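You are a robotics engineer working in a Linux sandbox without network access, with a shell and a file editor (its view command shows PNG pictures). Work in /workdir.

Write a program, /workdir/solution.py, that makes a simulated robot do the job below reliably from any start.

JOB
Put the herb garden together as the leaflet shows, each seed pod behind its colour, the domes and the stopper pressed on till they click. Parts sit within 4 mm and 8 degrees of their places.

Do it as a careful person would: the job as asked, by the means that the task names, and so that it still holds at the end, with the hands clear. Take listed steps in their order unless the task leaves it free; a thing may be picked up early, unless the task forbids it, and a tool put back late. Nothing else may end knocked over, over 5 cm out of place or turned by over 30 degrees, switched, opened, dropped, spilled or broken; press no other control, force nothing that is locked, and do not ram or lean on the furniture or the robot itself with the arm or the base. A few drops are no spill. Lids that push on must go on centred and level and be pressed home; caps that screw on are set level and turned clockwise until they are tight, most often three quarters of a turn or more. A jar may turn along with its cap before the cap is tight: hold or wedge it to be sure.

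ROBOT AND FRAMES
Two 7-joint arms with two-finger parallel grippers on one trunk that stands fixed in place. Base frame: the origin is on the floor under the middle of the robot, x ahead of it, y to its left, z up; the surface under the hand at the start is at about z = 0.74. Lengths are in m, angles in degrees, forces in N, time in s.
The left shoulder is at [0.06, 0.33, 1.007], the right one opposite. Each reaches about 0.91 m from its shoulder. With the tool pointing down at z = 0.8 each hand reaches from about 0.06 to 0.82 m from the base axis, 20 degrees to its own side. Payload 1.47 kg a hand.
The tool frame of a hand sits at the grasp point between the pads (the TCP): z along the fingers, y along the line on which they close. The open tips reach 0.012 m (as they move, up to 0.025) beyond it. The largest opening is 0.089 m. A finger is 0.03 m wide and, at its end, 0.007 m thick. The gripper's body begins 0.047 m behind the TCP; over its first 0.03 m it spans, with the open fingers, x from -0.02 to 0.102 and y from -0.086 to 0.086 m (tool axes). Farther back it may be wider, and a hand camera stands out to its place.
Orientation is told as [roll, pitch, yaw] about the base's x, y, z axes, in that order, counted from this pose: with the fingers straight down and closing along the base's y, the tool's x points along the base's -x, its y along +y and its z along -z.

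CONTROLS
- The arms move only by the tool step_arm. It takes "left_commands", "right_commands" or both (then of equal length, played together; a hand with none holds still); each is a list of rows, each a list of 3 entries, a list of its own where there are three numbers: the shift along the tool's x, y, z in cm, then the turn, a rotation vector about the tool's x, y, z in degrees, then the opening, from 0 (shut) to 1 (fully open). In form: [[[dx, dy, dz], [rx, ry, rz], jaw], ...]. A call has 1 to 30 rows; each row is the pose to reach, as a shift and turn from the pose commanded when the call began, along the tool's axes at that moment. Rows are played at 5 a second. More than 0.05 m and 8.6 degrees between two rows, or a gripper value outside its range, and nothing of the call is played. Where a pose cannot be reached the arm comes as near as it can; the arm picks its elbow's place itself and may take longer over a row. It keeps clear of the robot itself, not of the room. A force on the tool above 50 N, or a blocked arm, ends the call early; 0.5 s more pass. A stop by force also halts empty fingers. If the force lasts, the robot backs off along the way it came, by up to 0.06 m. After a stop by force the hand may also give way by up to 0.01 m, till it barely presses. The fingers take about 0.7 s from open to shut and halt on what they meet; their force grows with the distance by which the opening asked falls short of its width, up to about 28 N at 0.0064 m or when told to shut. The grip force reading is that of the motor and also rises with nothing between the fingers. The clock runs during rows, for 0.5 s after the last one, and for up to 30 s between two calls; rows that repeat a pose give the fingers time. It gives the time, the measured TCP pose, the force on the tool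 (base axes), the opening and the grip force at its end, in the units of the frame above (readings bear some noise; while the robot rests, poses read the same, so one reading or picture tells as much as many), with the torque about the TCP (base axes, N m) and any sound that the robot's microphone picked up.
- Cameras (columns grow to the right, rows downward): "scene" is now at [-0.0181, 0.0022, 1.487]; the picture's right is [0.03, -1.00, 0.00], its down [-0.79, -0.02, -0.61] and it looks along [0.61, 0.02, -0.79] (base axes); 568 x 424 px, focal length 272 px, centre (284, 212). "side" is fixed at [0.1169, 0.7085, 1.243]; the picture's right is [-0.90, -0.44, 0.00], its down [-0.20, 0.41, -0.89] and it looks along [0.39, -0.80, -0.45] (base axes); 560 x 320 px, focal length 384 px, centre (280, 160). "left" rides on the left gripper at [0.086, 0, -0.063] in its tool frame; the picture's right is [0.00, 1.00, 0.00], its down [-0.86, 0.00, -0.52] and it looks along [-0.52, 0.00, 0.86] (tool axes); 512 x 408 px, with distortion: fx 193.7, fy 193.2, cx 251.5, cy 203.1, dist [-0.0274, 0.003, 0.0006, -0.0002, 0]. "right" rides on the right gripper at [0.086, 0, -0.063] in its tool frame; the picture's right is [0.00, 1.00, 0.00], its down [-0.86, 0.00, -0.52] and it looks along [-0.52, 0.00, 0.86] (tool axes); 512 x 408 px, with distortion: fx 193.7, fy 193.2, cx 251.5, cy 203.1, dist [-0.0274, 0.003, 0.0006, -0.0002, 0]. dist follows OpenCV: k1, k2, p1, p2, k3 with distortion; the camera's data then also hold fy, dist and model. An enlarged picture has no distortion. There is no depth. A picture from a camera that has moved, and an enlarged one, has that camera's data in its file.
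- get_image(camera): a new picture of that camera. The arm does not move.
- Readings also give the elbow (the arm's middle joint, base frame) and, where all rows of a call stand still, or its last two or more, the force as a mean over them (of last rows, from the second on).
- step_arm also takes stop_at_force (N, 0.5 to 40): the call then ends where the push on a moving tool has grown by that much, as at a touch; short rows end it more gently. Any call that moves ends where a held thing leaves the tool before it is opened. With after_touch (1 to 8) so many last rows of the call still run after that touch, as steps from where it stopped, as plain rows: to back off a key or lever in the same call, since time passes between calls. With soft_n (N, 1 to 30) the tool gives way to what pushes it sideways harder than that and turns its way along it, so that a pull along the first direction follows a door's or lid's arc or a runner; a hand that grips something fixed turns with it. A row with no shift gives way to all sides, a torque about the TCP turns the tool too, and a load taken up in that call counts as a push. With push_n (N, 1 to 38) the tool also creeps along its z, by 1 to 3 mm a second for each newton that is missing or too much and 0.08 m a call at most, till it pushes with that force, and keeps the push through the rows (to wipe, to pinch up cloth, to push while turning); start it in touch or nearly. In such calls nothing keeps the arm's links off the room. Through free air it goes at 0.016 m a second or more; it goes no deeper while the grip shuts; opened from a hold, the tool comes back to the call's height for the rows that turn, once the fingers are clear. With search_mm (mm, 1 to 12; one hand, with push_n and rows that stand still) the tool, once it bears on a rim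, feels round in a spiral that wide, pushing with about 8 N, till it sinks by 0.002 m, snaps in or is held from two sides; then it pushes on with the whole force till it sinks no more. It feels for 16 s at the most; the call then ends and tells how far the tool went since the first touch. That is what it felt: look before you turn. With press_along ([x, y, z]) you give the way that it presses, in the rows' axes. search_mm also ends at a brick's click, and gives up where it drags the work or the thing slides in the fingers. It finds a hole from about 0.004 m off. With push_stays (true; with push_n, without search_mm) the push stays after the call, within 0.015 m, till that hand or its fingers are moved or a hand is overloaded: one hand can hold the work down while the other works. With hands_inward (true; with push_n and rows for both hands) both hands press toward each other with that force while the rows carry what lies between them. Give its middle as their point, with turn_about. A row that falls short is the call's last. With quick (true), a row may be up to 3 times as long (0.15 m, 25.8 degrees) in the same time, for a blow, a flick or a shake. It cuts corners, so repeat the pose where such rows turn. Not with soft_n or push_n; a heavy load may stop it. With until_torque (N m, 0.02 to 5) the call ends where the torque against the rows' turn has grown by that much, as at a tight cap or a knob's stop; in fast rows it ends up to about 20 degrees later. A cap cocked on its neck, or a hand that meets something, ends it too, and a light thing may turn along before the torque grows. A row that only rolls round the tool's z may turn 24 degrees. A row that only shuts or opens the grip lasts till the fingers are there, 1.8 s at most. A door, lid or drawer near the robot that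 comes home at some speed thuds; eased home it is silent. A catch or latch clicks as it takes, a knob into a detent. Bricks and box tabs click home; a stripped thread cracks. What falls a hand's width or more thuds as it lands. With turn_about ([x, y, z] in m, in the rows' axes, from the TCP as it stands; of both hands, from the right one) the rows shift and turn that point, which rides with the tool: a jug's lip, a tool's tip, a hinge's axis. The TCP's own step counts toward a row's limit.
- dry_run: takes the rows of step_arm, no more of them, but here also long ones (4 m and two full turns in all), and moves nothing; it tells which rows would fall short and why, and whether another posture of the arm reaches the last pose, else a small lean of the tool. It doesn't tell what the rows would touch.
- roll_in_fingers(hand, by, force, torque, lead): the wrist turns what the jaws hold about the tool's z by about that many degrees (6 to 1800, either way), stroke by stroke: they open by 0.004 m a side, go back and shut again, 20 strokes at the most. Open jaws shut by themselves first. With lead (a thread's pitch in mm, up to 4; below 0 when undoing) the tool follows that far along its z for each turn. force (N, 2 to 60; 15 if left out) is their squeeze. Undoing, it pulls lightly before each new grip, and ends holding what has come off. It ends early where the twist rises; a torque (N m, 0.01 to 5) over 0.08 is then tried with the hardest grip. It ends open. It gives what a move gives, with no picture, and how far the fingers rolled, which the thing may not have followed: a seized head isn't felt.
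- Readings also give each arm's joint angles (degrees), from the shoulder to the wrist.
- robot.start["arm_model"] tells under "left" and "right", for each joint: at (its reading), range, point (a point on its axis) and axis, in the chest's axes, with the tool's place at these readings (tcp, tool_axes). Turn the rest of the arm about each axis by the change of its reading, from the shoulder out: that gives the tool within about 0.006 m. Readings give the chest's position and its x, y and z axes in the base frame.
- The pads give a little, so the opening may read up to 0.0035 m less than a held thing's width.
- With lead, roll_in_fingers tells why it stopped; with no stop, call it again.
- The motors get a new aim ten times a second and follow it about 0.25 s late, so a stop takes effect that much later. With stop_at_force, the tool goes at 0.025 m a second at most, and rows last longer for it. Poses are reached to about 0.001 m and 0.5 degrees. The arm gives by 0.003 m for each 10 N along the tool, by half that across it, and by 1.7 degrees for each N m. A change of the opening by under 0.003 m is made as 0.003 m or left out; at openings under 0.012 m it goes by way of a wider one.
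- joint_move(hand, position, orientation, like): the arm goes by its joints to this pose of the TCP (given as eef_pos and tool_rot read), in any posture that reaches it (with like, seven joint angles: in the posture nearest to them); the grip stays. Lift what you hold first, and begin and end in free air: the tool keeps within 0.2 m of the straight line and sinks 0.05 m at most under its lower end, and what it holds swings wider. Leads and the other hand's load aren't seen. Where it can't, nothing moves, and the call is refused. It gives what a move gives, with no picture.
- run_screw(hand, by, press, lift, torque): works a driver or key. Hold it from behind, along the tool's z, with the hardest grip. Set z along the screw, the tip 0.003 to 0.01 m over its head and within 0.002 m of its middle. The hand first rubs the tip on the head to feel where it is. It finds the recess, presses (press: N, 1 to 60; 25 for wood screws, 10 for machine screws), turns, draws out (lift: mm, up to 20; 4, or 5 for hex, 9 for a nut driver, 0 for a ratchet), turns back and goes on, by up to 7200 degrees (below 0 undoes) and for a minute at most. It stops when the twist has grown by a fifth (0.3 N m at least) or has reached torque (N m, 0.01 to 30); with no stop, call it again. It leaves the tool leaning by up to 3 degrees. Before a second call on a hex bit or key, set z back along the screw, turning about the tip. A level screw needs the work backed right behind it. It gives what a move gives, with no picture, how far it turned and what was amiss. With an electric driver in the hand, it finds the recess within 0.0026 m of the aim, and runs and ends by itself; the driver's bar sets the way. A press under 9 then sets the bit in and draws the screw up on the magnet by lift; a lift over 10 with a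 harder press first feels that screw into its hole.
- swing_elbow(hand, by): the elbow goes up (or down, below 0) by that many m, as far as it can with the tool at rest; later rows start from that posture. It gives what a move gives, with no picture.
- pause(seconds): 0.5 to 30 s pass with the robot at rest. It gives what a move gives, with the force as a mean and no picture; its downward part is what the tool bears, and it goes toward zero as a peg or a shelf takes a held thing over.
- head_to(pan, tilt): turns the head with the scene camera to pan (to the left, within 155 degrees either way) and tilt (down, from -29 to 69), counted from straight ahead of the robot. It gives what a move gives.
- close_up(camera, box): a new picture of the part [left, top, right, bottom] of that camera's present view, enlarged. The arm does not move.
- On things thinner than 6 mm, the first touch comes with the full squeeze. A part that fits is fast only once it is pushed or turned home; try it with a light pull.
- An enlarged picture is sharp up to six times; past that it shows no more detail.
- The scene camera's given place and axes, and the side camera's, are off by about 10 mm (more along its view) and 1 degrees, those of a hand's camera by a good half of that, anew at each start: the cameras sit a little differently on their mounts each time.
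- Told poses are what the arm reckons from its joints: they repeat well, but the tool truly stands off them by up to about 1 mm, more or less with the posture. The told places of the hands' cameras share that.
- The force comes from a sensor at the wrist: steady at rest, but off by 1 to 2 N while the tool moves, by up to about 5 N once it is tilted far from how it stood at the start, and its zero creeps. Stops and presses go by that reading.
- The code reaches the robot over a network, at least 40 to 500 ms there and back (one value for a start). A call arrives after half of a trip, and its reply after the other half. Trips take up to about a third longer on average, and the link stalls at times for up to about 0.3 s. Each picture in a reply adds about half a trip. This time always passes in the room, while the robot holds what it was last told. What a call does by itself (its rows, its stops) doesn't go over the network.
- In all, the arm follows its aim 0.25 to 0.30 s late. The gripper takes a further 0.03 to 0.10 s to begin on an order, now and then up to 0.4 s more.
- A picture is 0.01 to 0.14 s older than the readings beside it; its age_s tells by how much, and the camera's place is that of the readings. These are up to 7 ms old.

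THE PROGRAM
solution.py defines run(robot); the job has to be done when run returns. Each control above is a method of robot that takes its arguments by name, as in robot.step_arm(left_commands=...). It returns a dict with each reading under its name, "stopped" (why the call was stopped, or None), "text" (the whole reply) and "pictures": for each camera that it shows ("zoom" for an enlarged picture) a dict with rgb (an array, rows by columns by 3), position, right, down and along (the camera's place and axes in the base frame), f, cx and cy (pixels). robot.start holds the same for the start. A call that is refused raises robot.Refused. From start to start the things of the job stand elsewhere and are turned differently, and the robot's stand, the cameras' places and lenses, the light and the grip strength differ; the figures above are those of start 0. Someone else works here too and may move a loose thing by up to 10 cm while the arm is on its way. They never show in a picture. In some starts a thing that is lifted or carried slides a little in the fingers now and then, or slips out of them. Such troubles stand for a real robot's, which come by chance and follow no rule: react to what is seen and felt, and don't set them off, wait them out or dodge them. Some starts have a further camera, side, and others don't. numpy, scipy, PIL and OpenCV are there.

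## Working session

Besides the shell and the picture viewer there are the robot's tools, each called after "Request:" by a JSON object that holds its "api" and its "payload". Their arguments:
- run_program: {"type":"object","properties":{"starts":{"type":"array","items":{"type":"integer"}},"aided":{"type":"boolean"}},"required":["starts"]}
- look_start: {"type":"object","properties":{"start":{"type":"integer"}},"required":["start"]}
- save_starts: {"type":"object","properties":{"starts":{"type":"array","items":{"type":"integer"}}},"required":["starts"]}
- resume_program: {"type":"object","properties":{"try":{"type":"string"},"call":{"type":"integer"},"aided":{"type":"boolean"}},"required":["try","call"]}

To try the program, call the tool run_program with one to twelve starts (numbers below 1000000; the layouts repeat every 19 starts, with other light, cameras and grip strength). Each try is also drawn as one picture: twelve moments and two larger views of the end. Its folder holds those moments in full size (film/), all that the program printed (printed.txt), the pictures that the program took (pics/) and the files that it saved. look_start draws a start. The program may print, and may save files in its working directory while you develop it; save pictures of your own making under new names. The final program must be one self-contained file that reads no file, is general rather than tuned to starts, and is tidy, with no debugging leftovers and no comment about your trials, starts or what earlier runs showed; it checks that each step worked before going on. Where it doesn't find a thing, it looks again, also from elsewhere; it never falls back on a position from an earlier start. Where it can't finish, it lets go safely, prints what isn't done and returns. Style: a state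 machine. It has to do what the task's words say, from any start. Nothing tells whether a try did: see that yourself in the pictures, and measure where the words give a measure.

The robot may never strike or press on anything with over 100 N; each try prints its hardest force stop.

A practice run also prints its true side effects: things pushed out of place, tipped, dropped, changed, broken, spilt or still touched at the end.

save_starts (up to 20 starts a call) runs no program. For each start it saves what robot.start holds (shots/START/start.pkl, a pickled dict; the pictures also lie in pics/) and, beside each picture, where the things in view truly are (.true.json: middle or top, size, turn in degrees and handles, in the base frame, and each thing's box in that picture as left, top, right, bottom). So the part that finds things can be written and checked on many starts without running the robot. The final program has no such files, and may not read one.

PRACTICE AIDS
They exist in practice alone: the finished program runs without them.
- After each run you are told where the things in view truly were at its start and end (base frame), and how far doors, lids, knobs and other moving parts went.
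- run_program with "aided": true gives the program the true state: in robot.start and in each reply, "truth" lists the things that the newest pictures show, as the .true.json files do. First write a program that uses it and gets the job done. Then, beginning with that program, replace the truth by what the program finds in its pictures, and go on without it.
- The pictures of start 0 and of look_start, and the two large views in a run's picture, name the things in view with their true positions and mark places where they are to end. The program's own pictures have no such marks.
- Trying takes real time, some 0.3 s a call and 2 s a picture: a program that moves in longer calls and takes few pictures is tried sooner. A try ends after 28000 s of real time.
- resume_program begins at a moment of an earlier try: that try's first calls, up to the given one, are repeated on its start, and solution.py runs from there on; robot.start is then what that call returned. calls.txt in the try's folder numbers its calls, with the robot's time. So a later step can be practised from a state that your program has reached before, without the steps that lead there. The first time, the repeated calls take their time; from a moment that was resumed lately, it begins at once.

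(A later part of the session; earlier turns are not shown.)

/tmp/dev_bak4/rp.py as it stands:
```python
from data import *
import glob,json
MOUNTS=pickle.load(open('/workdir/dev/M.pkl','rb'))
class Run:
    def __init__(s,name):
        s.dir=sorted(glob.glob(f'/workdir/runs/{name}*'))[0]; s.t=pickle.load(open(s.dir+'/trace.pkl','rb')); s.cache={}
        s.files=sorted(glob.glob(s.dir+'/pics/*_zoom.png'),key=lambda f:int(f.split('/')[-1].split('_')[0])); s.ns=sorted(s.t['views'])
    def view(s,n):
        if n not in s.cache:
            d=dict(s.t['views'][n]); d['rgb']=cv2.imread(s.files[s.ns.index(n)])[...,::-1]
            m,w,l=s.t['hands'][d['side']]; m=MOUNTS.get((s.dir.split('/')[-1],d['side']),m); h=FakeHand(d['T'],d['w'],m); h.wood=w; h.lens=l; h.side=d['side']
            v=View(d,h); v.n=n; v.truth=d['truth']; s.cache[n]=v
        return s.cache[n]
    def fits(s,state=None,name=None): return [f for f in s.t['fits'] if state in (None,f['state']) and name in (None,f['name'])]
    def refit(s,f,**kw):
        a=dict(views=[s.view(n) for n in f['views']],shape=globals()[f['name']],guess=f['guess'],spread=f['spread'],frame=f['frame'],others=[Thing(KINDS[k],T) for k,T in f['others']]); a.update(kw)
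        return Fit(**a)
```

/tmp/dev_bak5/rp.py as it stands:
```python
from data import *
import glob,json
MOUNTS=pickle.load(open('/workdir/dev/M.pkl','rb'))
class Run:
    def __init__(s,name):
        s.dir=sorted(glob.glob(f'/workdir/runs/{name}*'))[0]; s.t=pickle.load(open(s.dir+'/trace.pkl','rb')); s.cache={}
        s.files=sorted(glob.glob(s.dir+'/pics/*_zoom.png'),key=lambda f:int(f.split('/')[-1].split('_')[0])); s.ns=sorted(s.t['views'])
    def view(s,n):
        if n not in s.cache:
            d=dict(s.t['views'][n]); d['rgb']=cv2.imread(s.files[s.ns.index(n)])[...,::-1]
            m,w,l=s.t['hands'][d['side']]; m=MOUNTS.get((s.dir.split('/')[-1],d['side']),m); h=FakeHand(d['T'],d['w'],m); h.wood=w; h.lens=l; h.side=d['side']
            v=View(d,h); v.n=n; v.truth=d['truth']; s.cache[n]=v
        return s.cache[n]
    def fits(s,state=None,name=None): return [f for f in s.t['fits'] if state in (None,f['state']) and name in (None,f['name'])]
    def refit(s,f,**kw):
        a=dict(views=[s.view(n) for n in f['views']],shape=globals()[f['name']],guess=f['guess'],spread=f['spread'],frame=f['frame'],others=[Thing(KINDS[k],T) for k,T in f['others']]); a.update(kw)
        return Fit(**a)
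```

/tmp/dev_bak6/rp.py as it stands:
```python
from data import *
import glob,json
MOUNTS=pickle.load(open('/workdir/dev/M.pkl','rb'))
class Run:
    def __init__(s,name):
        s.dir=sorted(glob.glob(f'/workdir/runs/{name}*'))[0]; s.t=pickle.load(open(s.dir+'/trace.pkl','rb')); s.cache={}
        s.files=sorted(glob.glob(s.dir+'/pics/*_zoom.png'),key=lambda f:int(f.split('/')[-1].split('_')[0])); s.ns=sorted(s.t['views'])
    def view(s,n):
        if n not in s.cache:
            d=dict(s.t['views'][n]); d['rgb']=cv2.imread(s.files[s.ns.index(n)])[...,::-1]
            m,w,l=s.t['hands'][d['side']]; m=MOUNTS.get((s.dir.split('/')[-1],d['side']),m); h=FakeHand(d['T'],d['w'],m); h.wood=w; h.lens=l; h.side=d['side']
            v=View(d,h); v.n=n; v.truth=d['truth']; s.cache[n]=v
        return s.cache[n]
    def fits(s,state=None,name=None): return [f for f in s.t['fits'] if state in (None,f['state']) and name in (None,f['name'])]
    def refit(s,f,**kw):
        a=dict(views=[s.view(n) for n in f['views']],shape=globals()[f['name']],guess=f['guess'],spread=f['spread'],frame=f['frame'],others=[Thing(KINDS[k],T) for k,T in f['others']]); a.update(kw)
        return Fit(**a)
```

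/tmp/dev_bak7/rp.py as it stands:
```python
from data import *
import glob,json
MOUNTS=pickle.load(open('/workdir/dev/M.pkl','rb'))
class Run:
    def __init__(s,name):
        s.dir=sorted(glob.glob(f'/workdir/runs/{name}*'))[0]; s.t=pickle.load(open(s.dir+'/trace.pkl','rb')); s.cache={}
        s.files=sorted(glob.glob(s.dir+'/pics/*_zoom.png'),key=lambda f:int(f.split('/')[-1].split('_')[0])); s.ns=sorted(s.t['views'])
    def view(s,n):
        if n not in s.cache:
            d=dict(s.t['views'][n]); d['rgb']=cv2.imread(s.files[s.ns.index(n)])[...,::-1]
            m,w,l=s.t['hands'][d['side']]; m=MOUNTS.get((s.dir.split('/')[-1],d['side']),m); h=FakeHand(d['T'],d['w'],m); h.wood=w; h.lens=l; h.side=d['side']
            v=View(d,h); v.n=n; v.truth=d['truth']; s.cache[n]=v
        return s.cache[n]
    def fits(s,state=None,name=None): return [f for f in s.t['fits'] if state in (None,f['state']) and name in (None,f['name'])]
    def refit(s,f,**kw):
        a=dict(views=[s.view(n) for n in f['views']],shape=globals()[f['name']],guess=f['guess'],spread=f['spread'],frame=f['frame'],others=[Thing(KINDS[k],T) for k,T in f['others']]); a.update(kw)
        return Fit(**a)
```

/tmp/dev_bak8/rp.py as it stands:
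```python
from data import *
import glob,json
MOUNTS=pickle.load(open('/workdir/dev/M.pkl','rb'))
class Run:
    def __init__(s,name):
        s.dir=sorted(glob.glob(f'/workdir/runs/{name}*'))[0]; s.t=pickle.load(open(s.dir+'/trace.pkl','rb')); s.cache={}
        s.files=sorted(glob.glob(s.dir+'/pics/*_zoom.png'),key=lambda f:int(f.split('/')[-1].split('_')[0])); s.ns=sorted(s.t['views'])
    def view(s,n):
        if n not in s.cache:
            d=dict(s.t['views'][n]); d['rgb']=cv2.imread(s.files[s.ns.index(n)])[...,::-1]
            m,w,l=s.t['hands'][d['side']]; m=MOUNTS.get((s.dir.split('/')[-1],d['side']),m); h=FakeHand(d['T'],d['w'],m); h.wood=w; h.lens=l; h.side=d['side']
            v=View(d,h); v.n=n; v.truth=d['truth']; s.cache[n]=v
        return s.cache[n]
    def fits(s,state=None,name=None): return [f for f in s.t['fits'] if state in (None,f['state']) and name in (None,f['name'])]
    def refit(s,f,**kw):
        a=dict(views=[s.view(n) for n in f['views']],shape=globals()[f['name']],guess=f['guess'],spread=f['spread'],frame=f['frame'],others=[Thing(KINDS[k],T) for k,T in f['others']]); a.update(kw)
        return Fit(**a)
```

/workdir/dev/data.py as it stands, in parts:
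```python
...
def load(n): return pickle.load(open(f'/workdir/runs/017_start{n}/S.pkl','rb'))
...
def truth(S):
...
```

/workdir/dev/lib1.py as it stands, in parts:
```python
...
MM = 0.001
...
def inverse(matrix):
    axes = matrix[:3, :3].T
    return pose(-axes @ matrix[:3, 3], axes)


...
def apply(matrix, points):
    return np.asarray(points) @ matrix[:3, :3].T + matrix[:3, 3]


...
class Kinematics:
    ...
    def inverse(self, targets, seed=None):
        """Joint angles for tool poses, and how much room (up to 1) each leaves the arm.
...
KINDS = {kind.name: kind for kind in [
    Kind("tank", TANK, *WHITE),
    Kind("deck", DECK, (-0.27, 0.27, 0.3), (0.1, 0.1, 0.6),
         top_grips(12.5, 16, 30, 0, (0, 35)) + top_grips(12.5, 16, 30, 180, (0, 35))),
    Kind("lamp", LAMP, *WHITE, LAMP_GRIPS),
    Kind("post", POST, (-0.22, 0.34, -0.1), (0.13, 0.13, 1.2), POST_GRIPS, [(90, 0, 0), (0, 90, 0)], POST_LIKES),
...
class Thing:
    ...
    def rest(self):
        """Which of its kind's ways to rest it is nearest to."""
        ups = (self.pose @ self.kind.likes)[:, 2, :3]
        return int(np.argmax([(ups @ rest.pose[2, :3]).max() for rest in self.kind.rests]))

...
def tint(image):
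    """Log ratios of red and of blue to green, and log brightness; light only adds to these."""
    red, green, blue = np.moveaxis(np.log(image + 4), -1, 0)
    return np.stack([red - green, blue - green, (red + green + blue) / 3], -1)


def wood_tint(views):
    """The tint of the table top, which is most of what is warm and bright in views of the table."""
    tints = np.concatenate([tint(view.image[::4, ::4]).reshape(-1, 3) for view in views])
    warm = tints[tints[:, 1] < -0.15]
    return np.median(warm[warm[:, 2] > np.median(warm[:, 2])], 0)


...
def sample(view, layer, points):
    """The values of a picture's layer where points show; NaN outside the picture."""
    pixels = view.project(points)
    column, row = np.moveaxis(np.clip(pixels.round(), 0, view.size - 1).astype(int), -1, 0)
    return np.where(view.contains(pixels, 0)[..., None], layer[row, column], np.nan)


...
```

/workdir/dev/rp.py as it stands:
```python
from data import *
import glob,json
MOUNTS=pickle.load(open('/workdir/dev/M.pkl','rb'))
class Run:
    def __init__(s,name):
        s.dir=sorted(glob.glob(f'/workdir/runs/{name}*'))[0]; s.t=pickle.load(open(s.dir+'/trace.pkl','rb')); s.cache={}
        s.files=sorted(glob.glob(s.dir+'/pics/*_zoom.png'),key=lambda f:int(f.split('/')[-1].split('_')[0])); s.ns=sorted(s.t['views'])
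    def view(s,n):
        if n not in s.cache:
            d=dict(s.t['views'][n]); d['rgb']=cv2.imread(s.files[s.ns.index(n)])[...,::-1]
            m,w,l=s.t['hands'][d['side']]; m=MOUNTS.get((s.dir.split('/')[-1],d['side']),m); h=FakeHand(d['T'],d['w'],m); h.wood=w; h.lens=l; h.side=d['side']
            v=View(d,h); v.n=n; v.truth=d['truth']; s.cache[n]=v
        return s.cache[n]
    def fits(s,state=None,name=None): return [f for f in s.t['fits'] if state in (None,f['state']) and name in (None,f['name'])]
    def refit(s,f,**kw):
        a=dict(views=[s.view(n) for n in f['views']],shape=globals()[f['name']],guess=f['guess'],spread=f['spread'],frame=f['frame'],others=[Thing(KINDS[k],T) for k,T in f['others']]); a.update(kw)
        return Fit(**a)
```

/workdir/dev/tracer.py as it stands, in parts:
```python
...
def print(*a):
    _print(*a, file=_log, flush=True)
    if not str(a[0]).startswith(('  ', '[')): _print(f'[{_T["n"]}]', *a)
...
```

View /tmp/m.png

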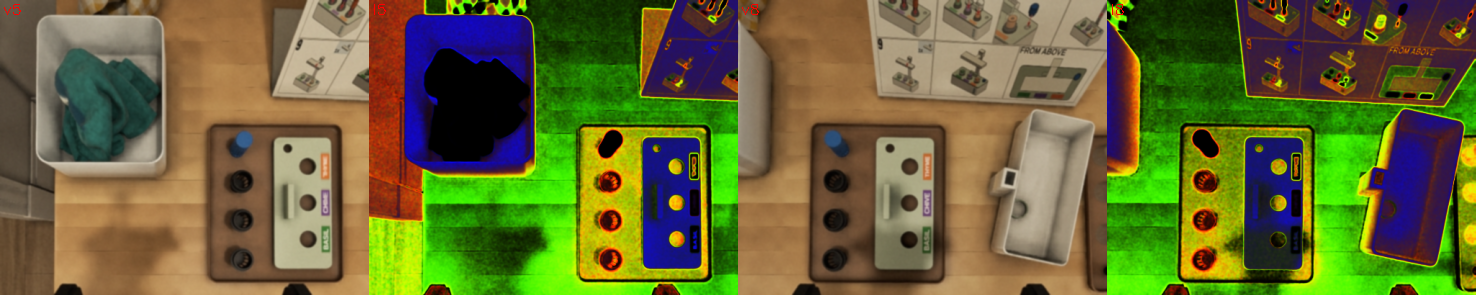

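```bash
cd /workdir/dev; cat > e27.py <<'E'
from rp import *
np.set_printoptions(precision=2,suppress=True,linewidth=220)
out=[]; seen=set()
for d in sorted(glob.glob('/workdir/runs/0[23]*_start*/trace.pkl')):
    name=d.split('/')[-2]; st=int(name.split('start')[1])
    if st in seen: continue
    try: R=Run(name+'/'[:0]); R.dir=d[:-10]; R.t=pickle.load(open(d,'rb')); R.files=sorted(glob.glob(R.dir+'/pics/*_zoom.png'),key=lambda f:int(f.split('/')[-1].split('_')[0])); R.ns=sorted(R.t['views'])
    except Exception as e: print(name,e); continue
    if not R.ns or len(R.files)!=len(R.ns) or not R.t['views'][R.ns[0]].get('truth') or not isinstance(R.t['views'][R.ns[0]]['truth'][0],dict): continue
    seen.add(st)
    for side in ('left','right'):
        ns=[n for n in R.ns if R.t['views'][n]['side']==side][:2]
        if len(ns)<2: continue
        V=[R.view(n) for n in ns]; w=wood_tint(V); row=dict(name=name,side=side,wood=w,ns=ns)
        for v in V:
            ti=tint(v.image)-w
            for key,T in truth(dict(truth=v.truth)):
                k=KINDS[key]; rest=k.rests[0]; P=apply(T@inverse(rest.pose),rest.inside)
                if key in ('tank',): P=apply(T,MM*np.array([(x,y,3) for x in (-90,0,30,60,90) for y in (-20,0,20)]))
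                if key=='deck': P=apply(T,MM*np.array([(x,y,13) for x in (-110,-40,40,80) for y in (15,50,-30)]))
                if key=='lamp': P=apply(T,MM*np.array([(x,y,14) for x in (-80,-40,0,40,80) for y in (-90,-77,-65)]))
                s=sample(v,ti,P); s=s[np.isfinite(s[:,0])]
                if len(s)>0.8*len(P): row.setdefault(key,[]).append(np.median(s,0))
        tt=np.concatenate([tint(v.image[::4,::4]).reshape(-1,3) for v in V])-w
        row['white']=np.median(tt[tt[:,2]+0.5*tt[:,1]>np.percentile(tt[:,2]+0.5*tt[:,1],93)],0)
        out.append(row)
pickle.dump(out,open('/tmp/tints.pkl','wb'))
g=lambda r,k: np.mean(r[k],0) if k in r else np.full(3,np.nan)
for r in sorted(out,key=lambda r:r['white'][1]-r['white'][0]):
    if r['side']=='left': print(r['name'][4:],'L wood',r['wood'],'white',r['white'],*[k+str(g(r,k)) for k in ('tank','deck','filter','basket')])
for r in sorted(out,key=lambda r:r['white'][1]-r['white'][0]):
    if r['side']=='right': print(r['name'][4:],'R white',r['white'][:2],*[k+str(g(r,k)[:2]) for k in ('lamp','post','basil','chive','thyme','stopper','dome')])
E
python3 e27.py 2>&1 | sed 's/0\././g' | cut -c1-200
```

```text
start82 L wood [ .22 -.4   4.89] white [-.16  .23  .28] tank[-.15  .26  .27] deck[-.2   .16  .17] filter[-.42  .66 -.79] basket[-.03  .19 -1.52]
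start53 L wood [ .21 -.41  4.93] white [-.17  .3   .31] tank[-.18  .33  .3 ] deck[-.21  .26  .24] filter[-.51  .75 -.86] basket[-.04  .24 -1.82]
start78 L wood [ .27 -.4   4.92] white [-.19  .29  .36] tank[-.2   .29  .36] deck[-.24  .19  .14] filter[-.54  .77 -.85] basket[-.03  .19 -1.78]
start6 L wood [ .28 -.4   4.94] white [-.19  .3   .34] tank[-.19  .32  .3 ] deck[-.24  .24  .24] filter[-.45  .73 -.6 ] basket[-.06  .26 -1.4 ]
start63 L wood [ .2 -.4  5. ] white [-.19  .31  .33] tank[-.2   .33  .31] deck[-.24  .25  .25] filter[-.54  .75 -.61] basket[-.11  .3  -1.48]
start20 L wood [ .27 -.4   5.09] white [-.18  .32  .34] tank[-.2   .33  .35] deck[-.22  .24  .19] filter[-.5   .76 -.7 ] basket[-.05  .27 -1.57]
start57 L wood [ .18 -.3   5.06] white [-.19  .3   .35] tank[-.2   .32  .39] deck[-.25  .26  .3 ] filter[-.52  .75 -.59] basket[-.15  .34 -1.49]
start0 L wood [ .16 -.32  5.09] white [-.2   .31  .33] tank[-.2   .33  .42] deck[-.25  .26  .29] filter[-.52  .78 -.62] basket[-.15  .33 -1.35]
start67 L wood [ .26 -.41  5.01] white [-.2   .31  .32] tank[-.2   .33  .31] deck[-.24  .25  .29] filter[-.44  .74 -.65] basket[-.07  .28 -1.45]
start34 L wood [ .23 -.35  4.88] white [-.2   .3   .36] tank[-.21  .34  .43] deck[-.26  .26  .28] filter[-.53  .77 -.8 ] basket[-.08  .28 -1.75]
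start25 L wood [ .27 -.36  4.85] white [-.21  .3   .36] tank[-.23  .33  .42] deck[-.28  .24  .29] filter[-.49  .74 -.62] basket[-.12  .32 -1.4 ]
start10 L wood [ .26 -.38  5.01] white [-.21  .31  .34] tank[-.21  .34  .33] deck[-.25  .26  .31] filter[-.45  .76 -.63] basket[-.09  .28 -1.38]
start44 L wood [ .25 -.39  4.83] white [-.21  .31  .38] tank[-.21  .33  .35] deck[-.27  .24  .29] filter[-.45  .74 -.59] basket[-.11  .29 -1.42]
start81 L wood [ .24 -.41  4.97] white [-.2   .33  .35] tank[-.2   .35  .36] deck[-.24  .28  .28] filter[-.55  .77 -.76] basket[-.07  .29 -1.72]
start3 L wood [ .21 -.39  4.99] white [-.18  .34  .35] tank[-.18  .34  .35] deck[-.22  .27  .21] filter[-.51  .75 -.92] basket[-.05  .28 -1.73]
start48 L wood [ .24 -.39  4.67] white [-.23  .3   .38] tank[-.22  .33  .25] deck[-.28  .24  .31] filter[-.56  .8  -.63] basket[-.11  .29 -1.54]
start31 L wood [ .23 -.39  4.88] white [-.21  .32  .38] tank[-.21  .35  .37] deck[-.25  .27  .31] filter[-.45  .75 -.71] basket[-.1   .3  -1.51]
start38 L wood [ .21 -.35  4.74] white [-.22  .31  .39] tank[-.22  .35  .49] deck[-.28  .26  .32] filter[-.51  .78 -.68] basket[-.15  .32 -1.47]
start50 L wood [ .22 -.4   4.94] white [-.2   .33  .34] tank[-.2   .35  .38] deck[-.24  .28  .29] filter[-.45  .75 -.73] basket[-.09  .29 -1.5 ]
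start62 L wood [ .25 -.41  4.89] white [-.21  .33  .36] tank[-.21  .35  .44] deck[-.25  .25  .26] filter[-.49  .77 -.8 ] basket[-.09  .27 -1.68]
start55 L wood [ .22 -.39  5.01] white [-.19  .35  .36] tank[-.19  .35  .39] deck[-.24  .26  .23] filter[-.51  .78 -.8 ] basket[-.07  .27 -1.64]
start14 L wood [ .28 -.43  4.98] white [-.21  .33  .31] tank[-.2   .33  .31] deck[-.25  .24  .24] filter[-.5   .75 -.94] basket[-.03  .23 -1.83]
start27 L wood [ .23 -.36  4.95] white [-.21  .32  .35] tank[-.21  .35  .38] deck[-.26  .27  .31] filter[-.51  .77 -.66] basket[-.12  .32 -1.45]
start7 L wood [ .23 -.4   5.03] white [-.21  .33  .38] tank[-.21  .36  .36] deck[-.25  .28  .3 ] filter[-.52  .78 -.75] basket[-.08  .28 -1.65]
start51 L wood [ .29 -.41  4.85] white [-.22  .32  .39] tank[-.22  .34  .37] deck[-.27  .26  .34] filter[-.51  .77 -.61] basket[-.08  .28 -1.58]
start60 L wood [ .23 -.4   5.06] white [-.2   .34  .35] tank[-.2   .33  .34] deck[-.24  .25  .25] filter[-.46  .73 -.9 ] basket[-.06  .25 -1.75]
start18 L wood [ .24 -.39  4.84] white [-.21  .33  .36] tank[-.21  .34  .4 ] deck[-.27  .24  .26] filter[-.48  .75 -.83] basket[-.08  .25 -1.72]
start46 L wood [ .26 -.39  4.88] white [-.21  .33  .34] tank[-.2   .34  .34] deck[-.25  .27  .3 ] filter[-.53  .78 -.66] basket[-.11  .31 -1.55]
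start49 L wood [ .32 -.42  4.84] white [-.21  .33  .36] tank[-.21  .34  .36] deck[-.25  .25  .27] filter[-.49  .75 -.86] basket[-.05  .28 -1.82]
start45 L wood [ .18 -.32  4.97] white [-.21  .34  .36] tank[-.21  .34  .36] deck[-.25  .27  .29] filter[-.57  .81 -.83] basket[-.11  .33 -1.7 ]
start85 L wood [ .25 -.39  4.91] white [-.2   .34  .37] tank[-.2   .35  .41] deck[-.24  .26  .26] filter[-.51  .77 -.9 ] basket[-.07  .29 -1.77]
start1 L wood [ .21 -.37  4.77] white [-.21  .34  .41] tank[-.21  .34  .48] deck[-.28  .25  .25] filter[-.5   .76 -.72] basket[-.14  .31 -1.75]
start56 L wood [ .24 -.37  4.81] white [-.22  .33  .43] tank[-.22  .34  .47] deck[-.28  .25  .3 ] filter[-.49  .76 -.8 ] basket[-.12  .31 -1.75]
start47 L wood [ .21 -.34  4.75] white [-.21  .34  .41] tank[-.21  .34  .41] deck[-.26  .26  .26] filter[-.62  .83 -.85] basket[-.09  .3  -1.8 ]
start32 L wood [ .26 -.39  4.76] white [-.22  .32  .37] tank[-.22  .35  .4 ] deck[-.28  .27  .34] filter[-.55  .82 -.65] basket[-.13  .32 -1.55]
start64 L wood [ .22 -.33  4.92] white [-.21  .33  .4 ] tank[-.21  .34  .36] deck[-.26  .27  .3 ] filter[-.52  .78 -.75] basket[-.08  .31 -1.73]
start39 L wood [ .2  -.39  4.96] white [-.2   .35  .4 ] tank[-.21  .36  .43] deck[-.25  .24  .21] filter[-.5   .77 -.65] basket[-.1   .28 -1.61]
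start66 L wood [ .25 -.37  5.02] white [-.21  .34  .35] tank[-.21  .35  .38] deck[-.25  .27  .26] filter[-.48  .76 -.85] basket[-.04  .27 -1.65]
start83 L wood [ .25 -.43  4.98] white [-.2   .35  .36] tank[-.21  .36  .36] deck[-.25  .27  .29] filter[-.55  .78 -.81] basket[-.08  .27 -1.72]
start5 L wood [ .3  -.4   4.85] white [-.22  .34  .37] tank[-.22  .35  .39] deck[-.26  .27  .28] filter[-.5   .79 -.82] basket[-.06  .29 -1.71]
start74 L wood [ .22 -.39  5.14] white [-.21  .34  .37] tank[-.22  .36  .4 ] deck[-.25  .25  .24] filter[-.5   .75 -.79] basket[-.09  .28 -1.72]
start36 L wood [ .17 -.36  4.99] white [-.2   .35  .37] tank[-.21  .36  .41] deck[-.25  .26  .23] filter[-.52  .77 -.92] basket[-.09  .28 -1.76]
start79 L wood [ .23 -.37  4.86] white [-.21  .34  .41] tank[-.22  .34  .38] deck[-.27  .25  .25] filter[-.54  .79 -.85] basket[-.08  .28 -1.71]
start52 L wood [ .23 -.37  4.89] white [-.21  .35  .36] tank[-.2   .34  .35] deck[-.26  .27  .27] filter[-.51  .78 -.88] basket[-.08  .3  -1.77]
start2 L wood [ .26 -.4   4.94] white [-.21  .35  .36] tank[-.21  .35  .38] deck[-.25  .26  .27] filter[-.49  .76 -.88] basket[-.08  .29 -1.76]
start59 L wood [ .21 -.34  4.78] white [-.22  .34  .46] tank[-.22  .34  .45] deck[-.29  .25  .26] filter[-.5   .78 -.74] basket[-.13  .33 -1.8 ]
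start54 L wood [ .22 -.39  5.04] white [-.21  .35  .35] tank[-.2   .35  .31] deck[-.24  .28  .3 ] filter[-.5   .79 -.75] basket[-.11  .31 -1.63]
start40 L wood [ .25 -.38  4.7 ] white [-.23  .34  .45] tank[-.23  .34  .44] deck[-.29  .24  .29] filter[-.54  .79 -.81] basket[-.14  .29 -1.77]
start61 L wood [ .24 -.38  4.92] white [-.22  .35  .4 ] tank[-.22  .36  .45] deck[-.26  .28  .31] filter[-.5   .77 -.83] basket[-.1   .3  -1.73]
start30 L wood [ .25 -.38  4.81] white [-.23  .35  .39] tank[-.23  .36  .41] deck[-.27  .27  .28] filter[-.52  .81 -.78] basket[-.09  .32 -1.78]
start4 L wood [ .28 -.39  5.03] white [-.24  .35  .46] tank[-.23  .35  .44] deck[-.28  .25  .29] filter[-.61  .79 -.85] basket[-.09  .29 -1.81]
start39 R white [-.17  .31] lamp[-.17  .31] post[-.16  .31] basil[-.59 -.32] chive[.23 .87] thyme[ .45 -.29] stopper[-.51  .73] dome[-.05  .18]
start20 R white [-.18  .31] lamp[-.18  .32] post[-.18  .32] basil[-.68 -.31] chive[.21 .89] thyme[ .42 -.29] stopper[-.53  .75] dome[-.07  .2 ]
start55 R white [-.18  .33] lamp[-.18  .33] post[-.17  .34] basil[-.62 -.28] chive[.22 .9 ] thyme[ .41 -.26] stopper[-.53  .74] dome[-.07  .21]
start1 R white [-.2   .32] lamp[-.2   .33] post[-.19  .33] basil[-.69 -.29] chive[.18 .98] thyme[ .43 -.28] stopper[-.57  .78] dome[-.09  .22]
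start57 R white [-.19  .33] lamp[-.19  .33] post[-.19  .35] basil[-.66 -.24] chive[.18 .94] thyme[ .31 -.21] stopper[-.58  .8 ] dome[-.07  .22]
start46 R white [-.19  .33] lamp[-.2   .34] post[-.18  .33] basil[-.69 -.26] chive[.21 .95] thyme[ .32 -.25] stopper[-.59  .78] dome[-.08  .22]
start64 R white [-.2   .33] lamp[-.2   .33] post[-.18  .34] basil[-.57 -.24] chive[.21 .95] thyme[ .37 -.24] stopper[-.57  .79] dome[-.07  .21]
start3 R white [-.19  .35] lamp[-.19  .35] post[-.17  .35] basil[-.62 -.28] chive[.24 .88] thyme[ .4  -.26] stopper[-.54  .76] dome[-.03  .2 ]
start27 R white [-.2   .34] lamp[-.2   .35] post[-.17  .33] basil[-.67 -.28] chive[.21 .94] thyme[ .33 -.27] stopper[-.54  .77] dome[-.07  .22]
start45 R white [-.2   .33] lamp[-.2   .33] post[-.18  .34] basil[-.67 -.27] chive[.21 .94] thyme[ .38 -.26] stopper[-.57  .78] dome[-.07  .22]
start81 R white [-.19  .35] lamp[-.19  .35] post[-.17  .35] basil[-.65 -.28] chive[.23 .92] thyme[ .39 -.26] stopper[-.52  .74] dome[-.05  .21]
start47 R white [-.2   .34] lamp[-.2   .34] post[-.19  .34] basil[-.65 -.26] chive[.18 .92] thyme[ .36 -.26] stopper[-.61  .81] dome[-.09  .23]
start36 R white [-.2   .34] lamp[-.2   .35] post[-.18  .35] basil[-.63 -.32] chive[.21 .88] thyme[ .41 -.27] stopper[-.53  .76] dome[-.05  .2 ]
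start74 R white [-.2   .34] lamp[-.2   .35] post[-.18  .35] basil[-.67 -.28] chive[.22 .91] thyme[ .42 -.23] stopper[-.53  .76] dome[-.06  .21]
start0 R white [-.2   .35] lamp[-.2   .35] post[-.19  .36] basil[-.71 -.26] chive[.18 1.02] thyme[ .34 -.23] stopper[-.6  .8] dome[-.09  .24]
start54 R white [-.2   .35] lamp[-.2   .35] post[-.19  .35] basil[-.73 -.27] chive[.22 .96] thyme[ .4  -.23] stopper[-.53  .74] dome[-.08  .24]
start85 R white [-.2   .35] lamp[-.2   .35] post[-.17  .34] basil[-.64 -.28] chive[.2  .93] thyme[ .36 -.26] stopper[-.57  .8 ] dome[-.05  .2 ]
start79 R white [-.2   .34] lamp[-.21  .35] post[-.19  .35] basil[-.68 -.27] chive[.2  .94] thyme[ .42 -.26] stopper[-.56  .79] dome[-.08  .23]
start59 R white [-.21  .34] lamp[-.21  .34] post[-.21  .35] basil[-.7  -.28] chive[.19 .9 ] thyme[ .42 -.25] stopper[-.62  .8 ] dome[-.1   .23]
start67 R white [-.21  .34] lamp[-.26  .38] post[-.18  .35] basil[-.62 -.26] chive[.23 .86] thyme[ .25 -.23] stopper[-.56  .76] dome[-.05  .2 ]
start4 R white [-.21  .34] lamp[-.21  .34] post[-.19  .34] basil[-.64 -.26] chive[.19 .91] thyme[ .42 -.26] stopper[-.56  .79] dome[-.1   .23]
start61 R white [-.2   .35] lamp[-.21  .35] post[-.18  .35] basil[-.64 -.3 ] chive[.21 .93] thyme[ .42 -.27] stopper[-.53  .77] dome[-.07  .22]
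start66 R white [-.2   .35] lamp[-.21  .35] post[-.18  .34] basil[-.65 -.29] chive[.21 .89] thyme[ .36 -.26] stopper[-.57  .81] dome[-.04  .2 ]
start53 R white [-.2   .35] lamp[-.2   .36] post[-.16  .34] basil[-.61 -.25] chive[.21 .95] thyme[ .32 -.23] stopper[-.58  .78] dome[-.06  .22]
start78 R white [-.22  .33] lamp[-.22  .33] post[-.2   .34] basil[-.69 -.27] chive[.21 .89] thyme[ .41 -.23] stopper[-.6   .77] dome[-.09  .22]
start7 R white [-.2   .35] lamp[-.21  .36] post[-.17  .35] basil[-.58 -.25] chive[.2 .9] thyme[ .39 -.22] stopper[-.54  .77] dome[-.06  .21]
start34 R white [-.21  .34] lamp[-.21  .35] post[-.19  .34] basil[-.58 -.25] chive[.19 .93] thyme[ .35 -.26] stopper[-.58  .81] dome[-.08  .22]
start40 R white [-.22  .33] lamp[-.23  .33] post[-.21  .34] basil[-.74 -.27] chive[.18 .95] thyme[ .42 -.27] stopper[-.59  .79] dome[-.12  .24]
start10 R white [-.21  .35] lamp[-.21  .36] post[-.19  .35] basil[-.66 -.25] chive[.2  .96] thyme[ .32 -.25] stopper[-.56  .79] dome[-.08  .23]
start5 R white [-.21  .35] lamp[-.22  .35] post[-.19  .35] basil[-.62 -.28] chive[.21 .92] thyme[ .39 -.26] stopper[-.52  .76] dome[-.07  .22]
start48 R white [-.22  .34] lamp[-.22  .35] post[-.21  .35] basil[-.68 -.26] chive[.18 .95] thyme[ .35 -.25] stopper[-.61  .81] dome[-.11  .23]
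start52 R white [-.21  .35] lamp[-.21  .36] post[-.18  .34] basil[-.63 -.27] chive[.19 .92] thyme[ .35 -.26] stopper[-.61  .81] dome[-.06  .21]
start32 R white [-.22  .34] lamp[-.22  .35] post[-.21  .36] basil[-.69 -.25] chive[.19 .96] thyme[ .33 -.23] stopper[-.62  .83] dome[-.1   .23]
start60 R white [-.2   .35] lamp[-.21  .36] post[-.19  .36] basil[-.65 -.3 ] chive[.22 .85] thyme[ .42 -.27] stopper[-.56  .78] dome[-.06  .21]
start30 R white [-.22  .34] lamp[-.22  .35] post[-.19  .35] basil[-.67 -.26] chive[.2  .96] thyme[ .39 -.23] stopper[-.53  .76] dome[-.09  .23]
start51 R white [-.22  .35] lamp[-.23  .36] post[-.17  .34] basil[-.61 -.26] chive[.22 .91] thyme[ .29 -.22] stopper[-.57  .76] dome[-.05  .2 ]
start50 R white [-.2   .36] lamp[-.21  .38] post[-.19  .37] basil[-.64 -.26] chive[.2  .93] thyme[ .38 -.18] stopper[-.46  .71] dome[-.07  .23]
start56 R white [-.22  .35] lamp[-.22  .35] post[-.21  .35] basil[-.76 -.29] chive[.19 .97] thyme[ .41 -.24] stopper[-.58  .8 ] dome[-.11  .24]
start62 R white [-.21  .36] lamp[-.21  .36] post[-.2   .36] basil[-.59 -.24] chive[.19 .9 ] thyme[ .4  -.25] stopper[-.53  .76] dome[-.1   .25]
start6 R white [-.2   .36] lamp[-.21  .37] post[-.18  .35] basil[-.68 -.26] chive[.22 .93] thyme[ .29 -.24] stopper[-.54  .76] dome[-.06  .22]
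start2 R white [-.21  .35] lamp[-.22  .36] post[-.19  .36] basil[-.63 -.29] chive[.22 .9 ] thyme[ .41 -.24] stopper[-.46  .74] dome[-.06  .21]
start31 R white [-.21  .36] lamp[-.21  .36] post[-.2   .37] basil[-.67 -.26] chive[.2  .96] thyme[ .4  -.27] stopper[-.53  .74] dome[-.08  .24]
start63 R white [-.21  .36] lamp[-.21  .38] post[-.2   .37] basil[-.67 -.27] chive[.2  .88] thyme[ .31 -.25] stopper[-.58  .8 ] dome[-.08  .22]
start83 R white [-.2   .36] lamp[-.21  .38] post[-.18  .35] basil[-.66 -.28] chive[.22 .96] thyme[ .4  -.25] stopper[-.59  .79] dome[-.06  .21]
start44 R white [-.22  .36] lamp[-.22  .37] post[-.21  .37] basil[-.71 -.27] chive[.19 .97] thyme[ .35 -.25] stopper[-.61  .82] dome[-.09  .22]
start38 R white [-.22  .36] lamp[-.22  .36] post[-.21  .37] basil[-.68 -.25] chive[.18 .96] thyme[ .35 -.23] stopper[-.61  .83] dome[-.1   .24]
start14 R white [-.22  .35] lamp[-.23  .37] post[-.17  .33] basil[-.59 -.29] chive[.22 .92] thyme[ .36 -.25] stopper[-.57  .8 ] dome[-.04  .19]
start49 R white [-.22  .35] lamp[-.23  .36] post[-.19  .35] basil[-.69 -.28] chive[.22 .96] thyme[ .4  -.24] stopper[-.53  .77] dome[-.08  .23]
start18 R white [-.22  .36] lamp[-.22  .36] post[-.21  .36] basil[-.69 -.27] chive[.19 .9 ] thyme[ .4  -.24] stopper[-.59  .8 ] dome[-.11  .24]
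start25 R white [-.23  .36] lamp[-.24  .36] post[-.21  .36] basil[-.74 -.27] chive[.19 .95] thyme[ .33 -.23] stopper[-.59  .8 ] dome[-.09  .23]
```

```bash
cd /workdir; ls; ls dev; wc -l dev/p*.py dev/kin.py
```

```text
__pycache__
dev
ov.py
ov.txt
pics
runs
shots
solution.py
start0
M.pkl
arm0.py
base0.py
c1.py
core.py
data.py
dbg.py
dbg1.py
drops.py
e1.py
e10.py
e11.py
e12.py
e13.py
e14.py
e15.py
e16.py
e17.py
e18.py
e19.py
e2.py
e20.py
e21.py
e22.py
e23.py
e24.py
e25.py
e26.py
e27.py
e3.py
e4.py
e5.py
e6.py
e7.py
e8.py
e9.py
ed.py
g1.py
kin.py
lib0.py
lib1.py
m1.py
m2.py
m3.py
m4.py
m5.py
m6.py
m7.py
m8.py
meas.py
meas2.py
mk.sh
mont.py
p1_geom.py
p2_shape.py
p2b_parts.py
p2c_kinds.py
p3_vision.py
p3b_find.py
p4_hand.py
p5_plan.py
p5b_scene.py
p6_machine.py
r1.py
r2.py
r3.py
r4.py
r5.py
r6.py
r7.py
resume.py
rp.py
t.py
t1.py
t_cal.py
t_det.py
t_det2.py
t_find.py
t_garden.py
t_lab.py
t_lab2.py
t_mask.py
t_plan.py
t_pods.py
t_post.py
t_post2.py
t_r32.py
t_reach.py
t_reach14.py
t_reach14b.py
t_route.py
t_stray.py
t_stray_view.py
t_terr.py
tracer.py
truth0.pkl
vw0.py
x1.py
x2.py
x_flange.py
x_gather.py
x_inject.py
   96 dev/p1_geom.py
  105 dev/p2_shape.py
   65 dev/p2b_parts.py
  180 dev/p2c_kinds.py
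  194 dev/p3_vision.py
  223 dev/p3b_find.py
  115 dev/p4_hand.py
  121 dev/p5_plan.py
   92 dev/p5b_scene.py
  483 dev/p6_machine.py
   62 dev/kin.py
 1736 total
```

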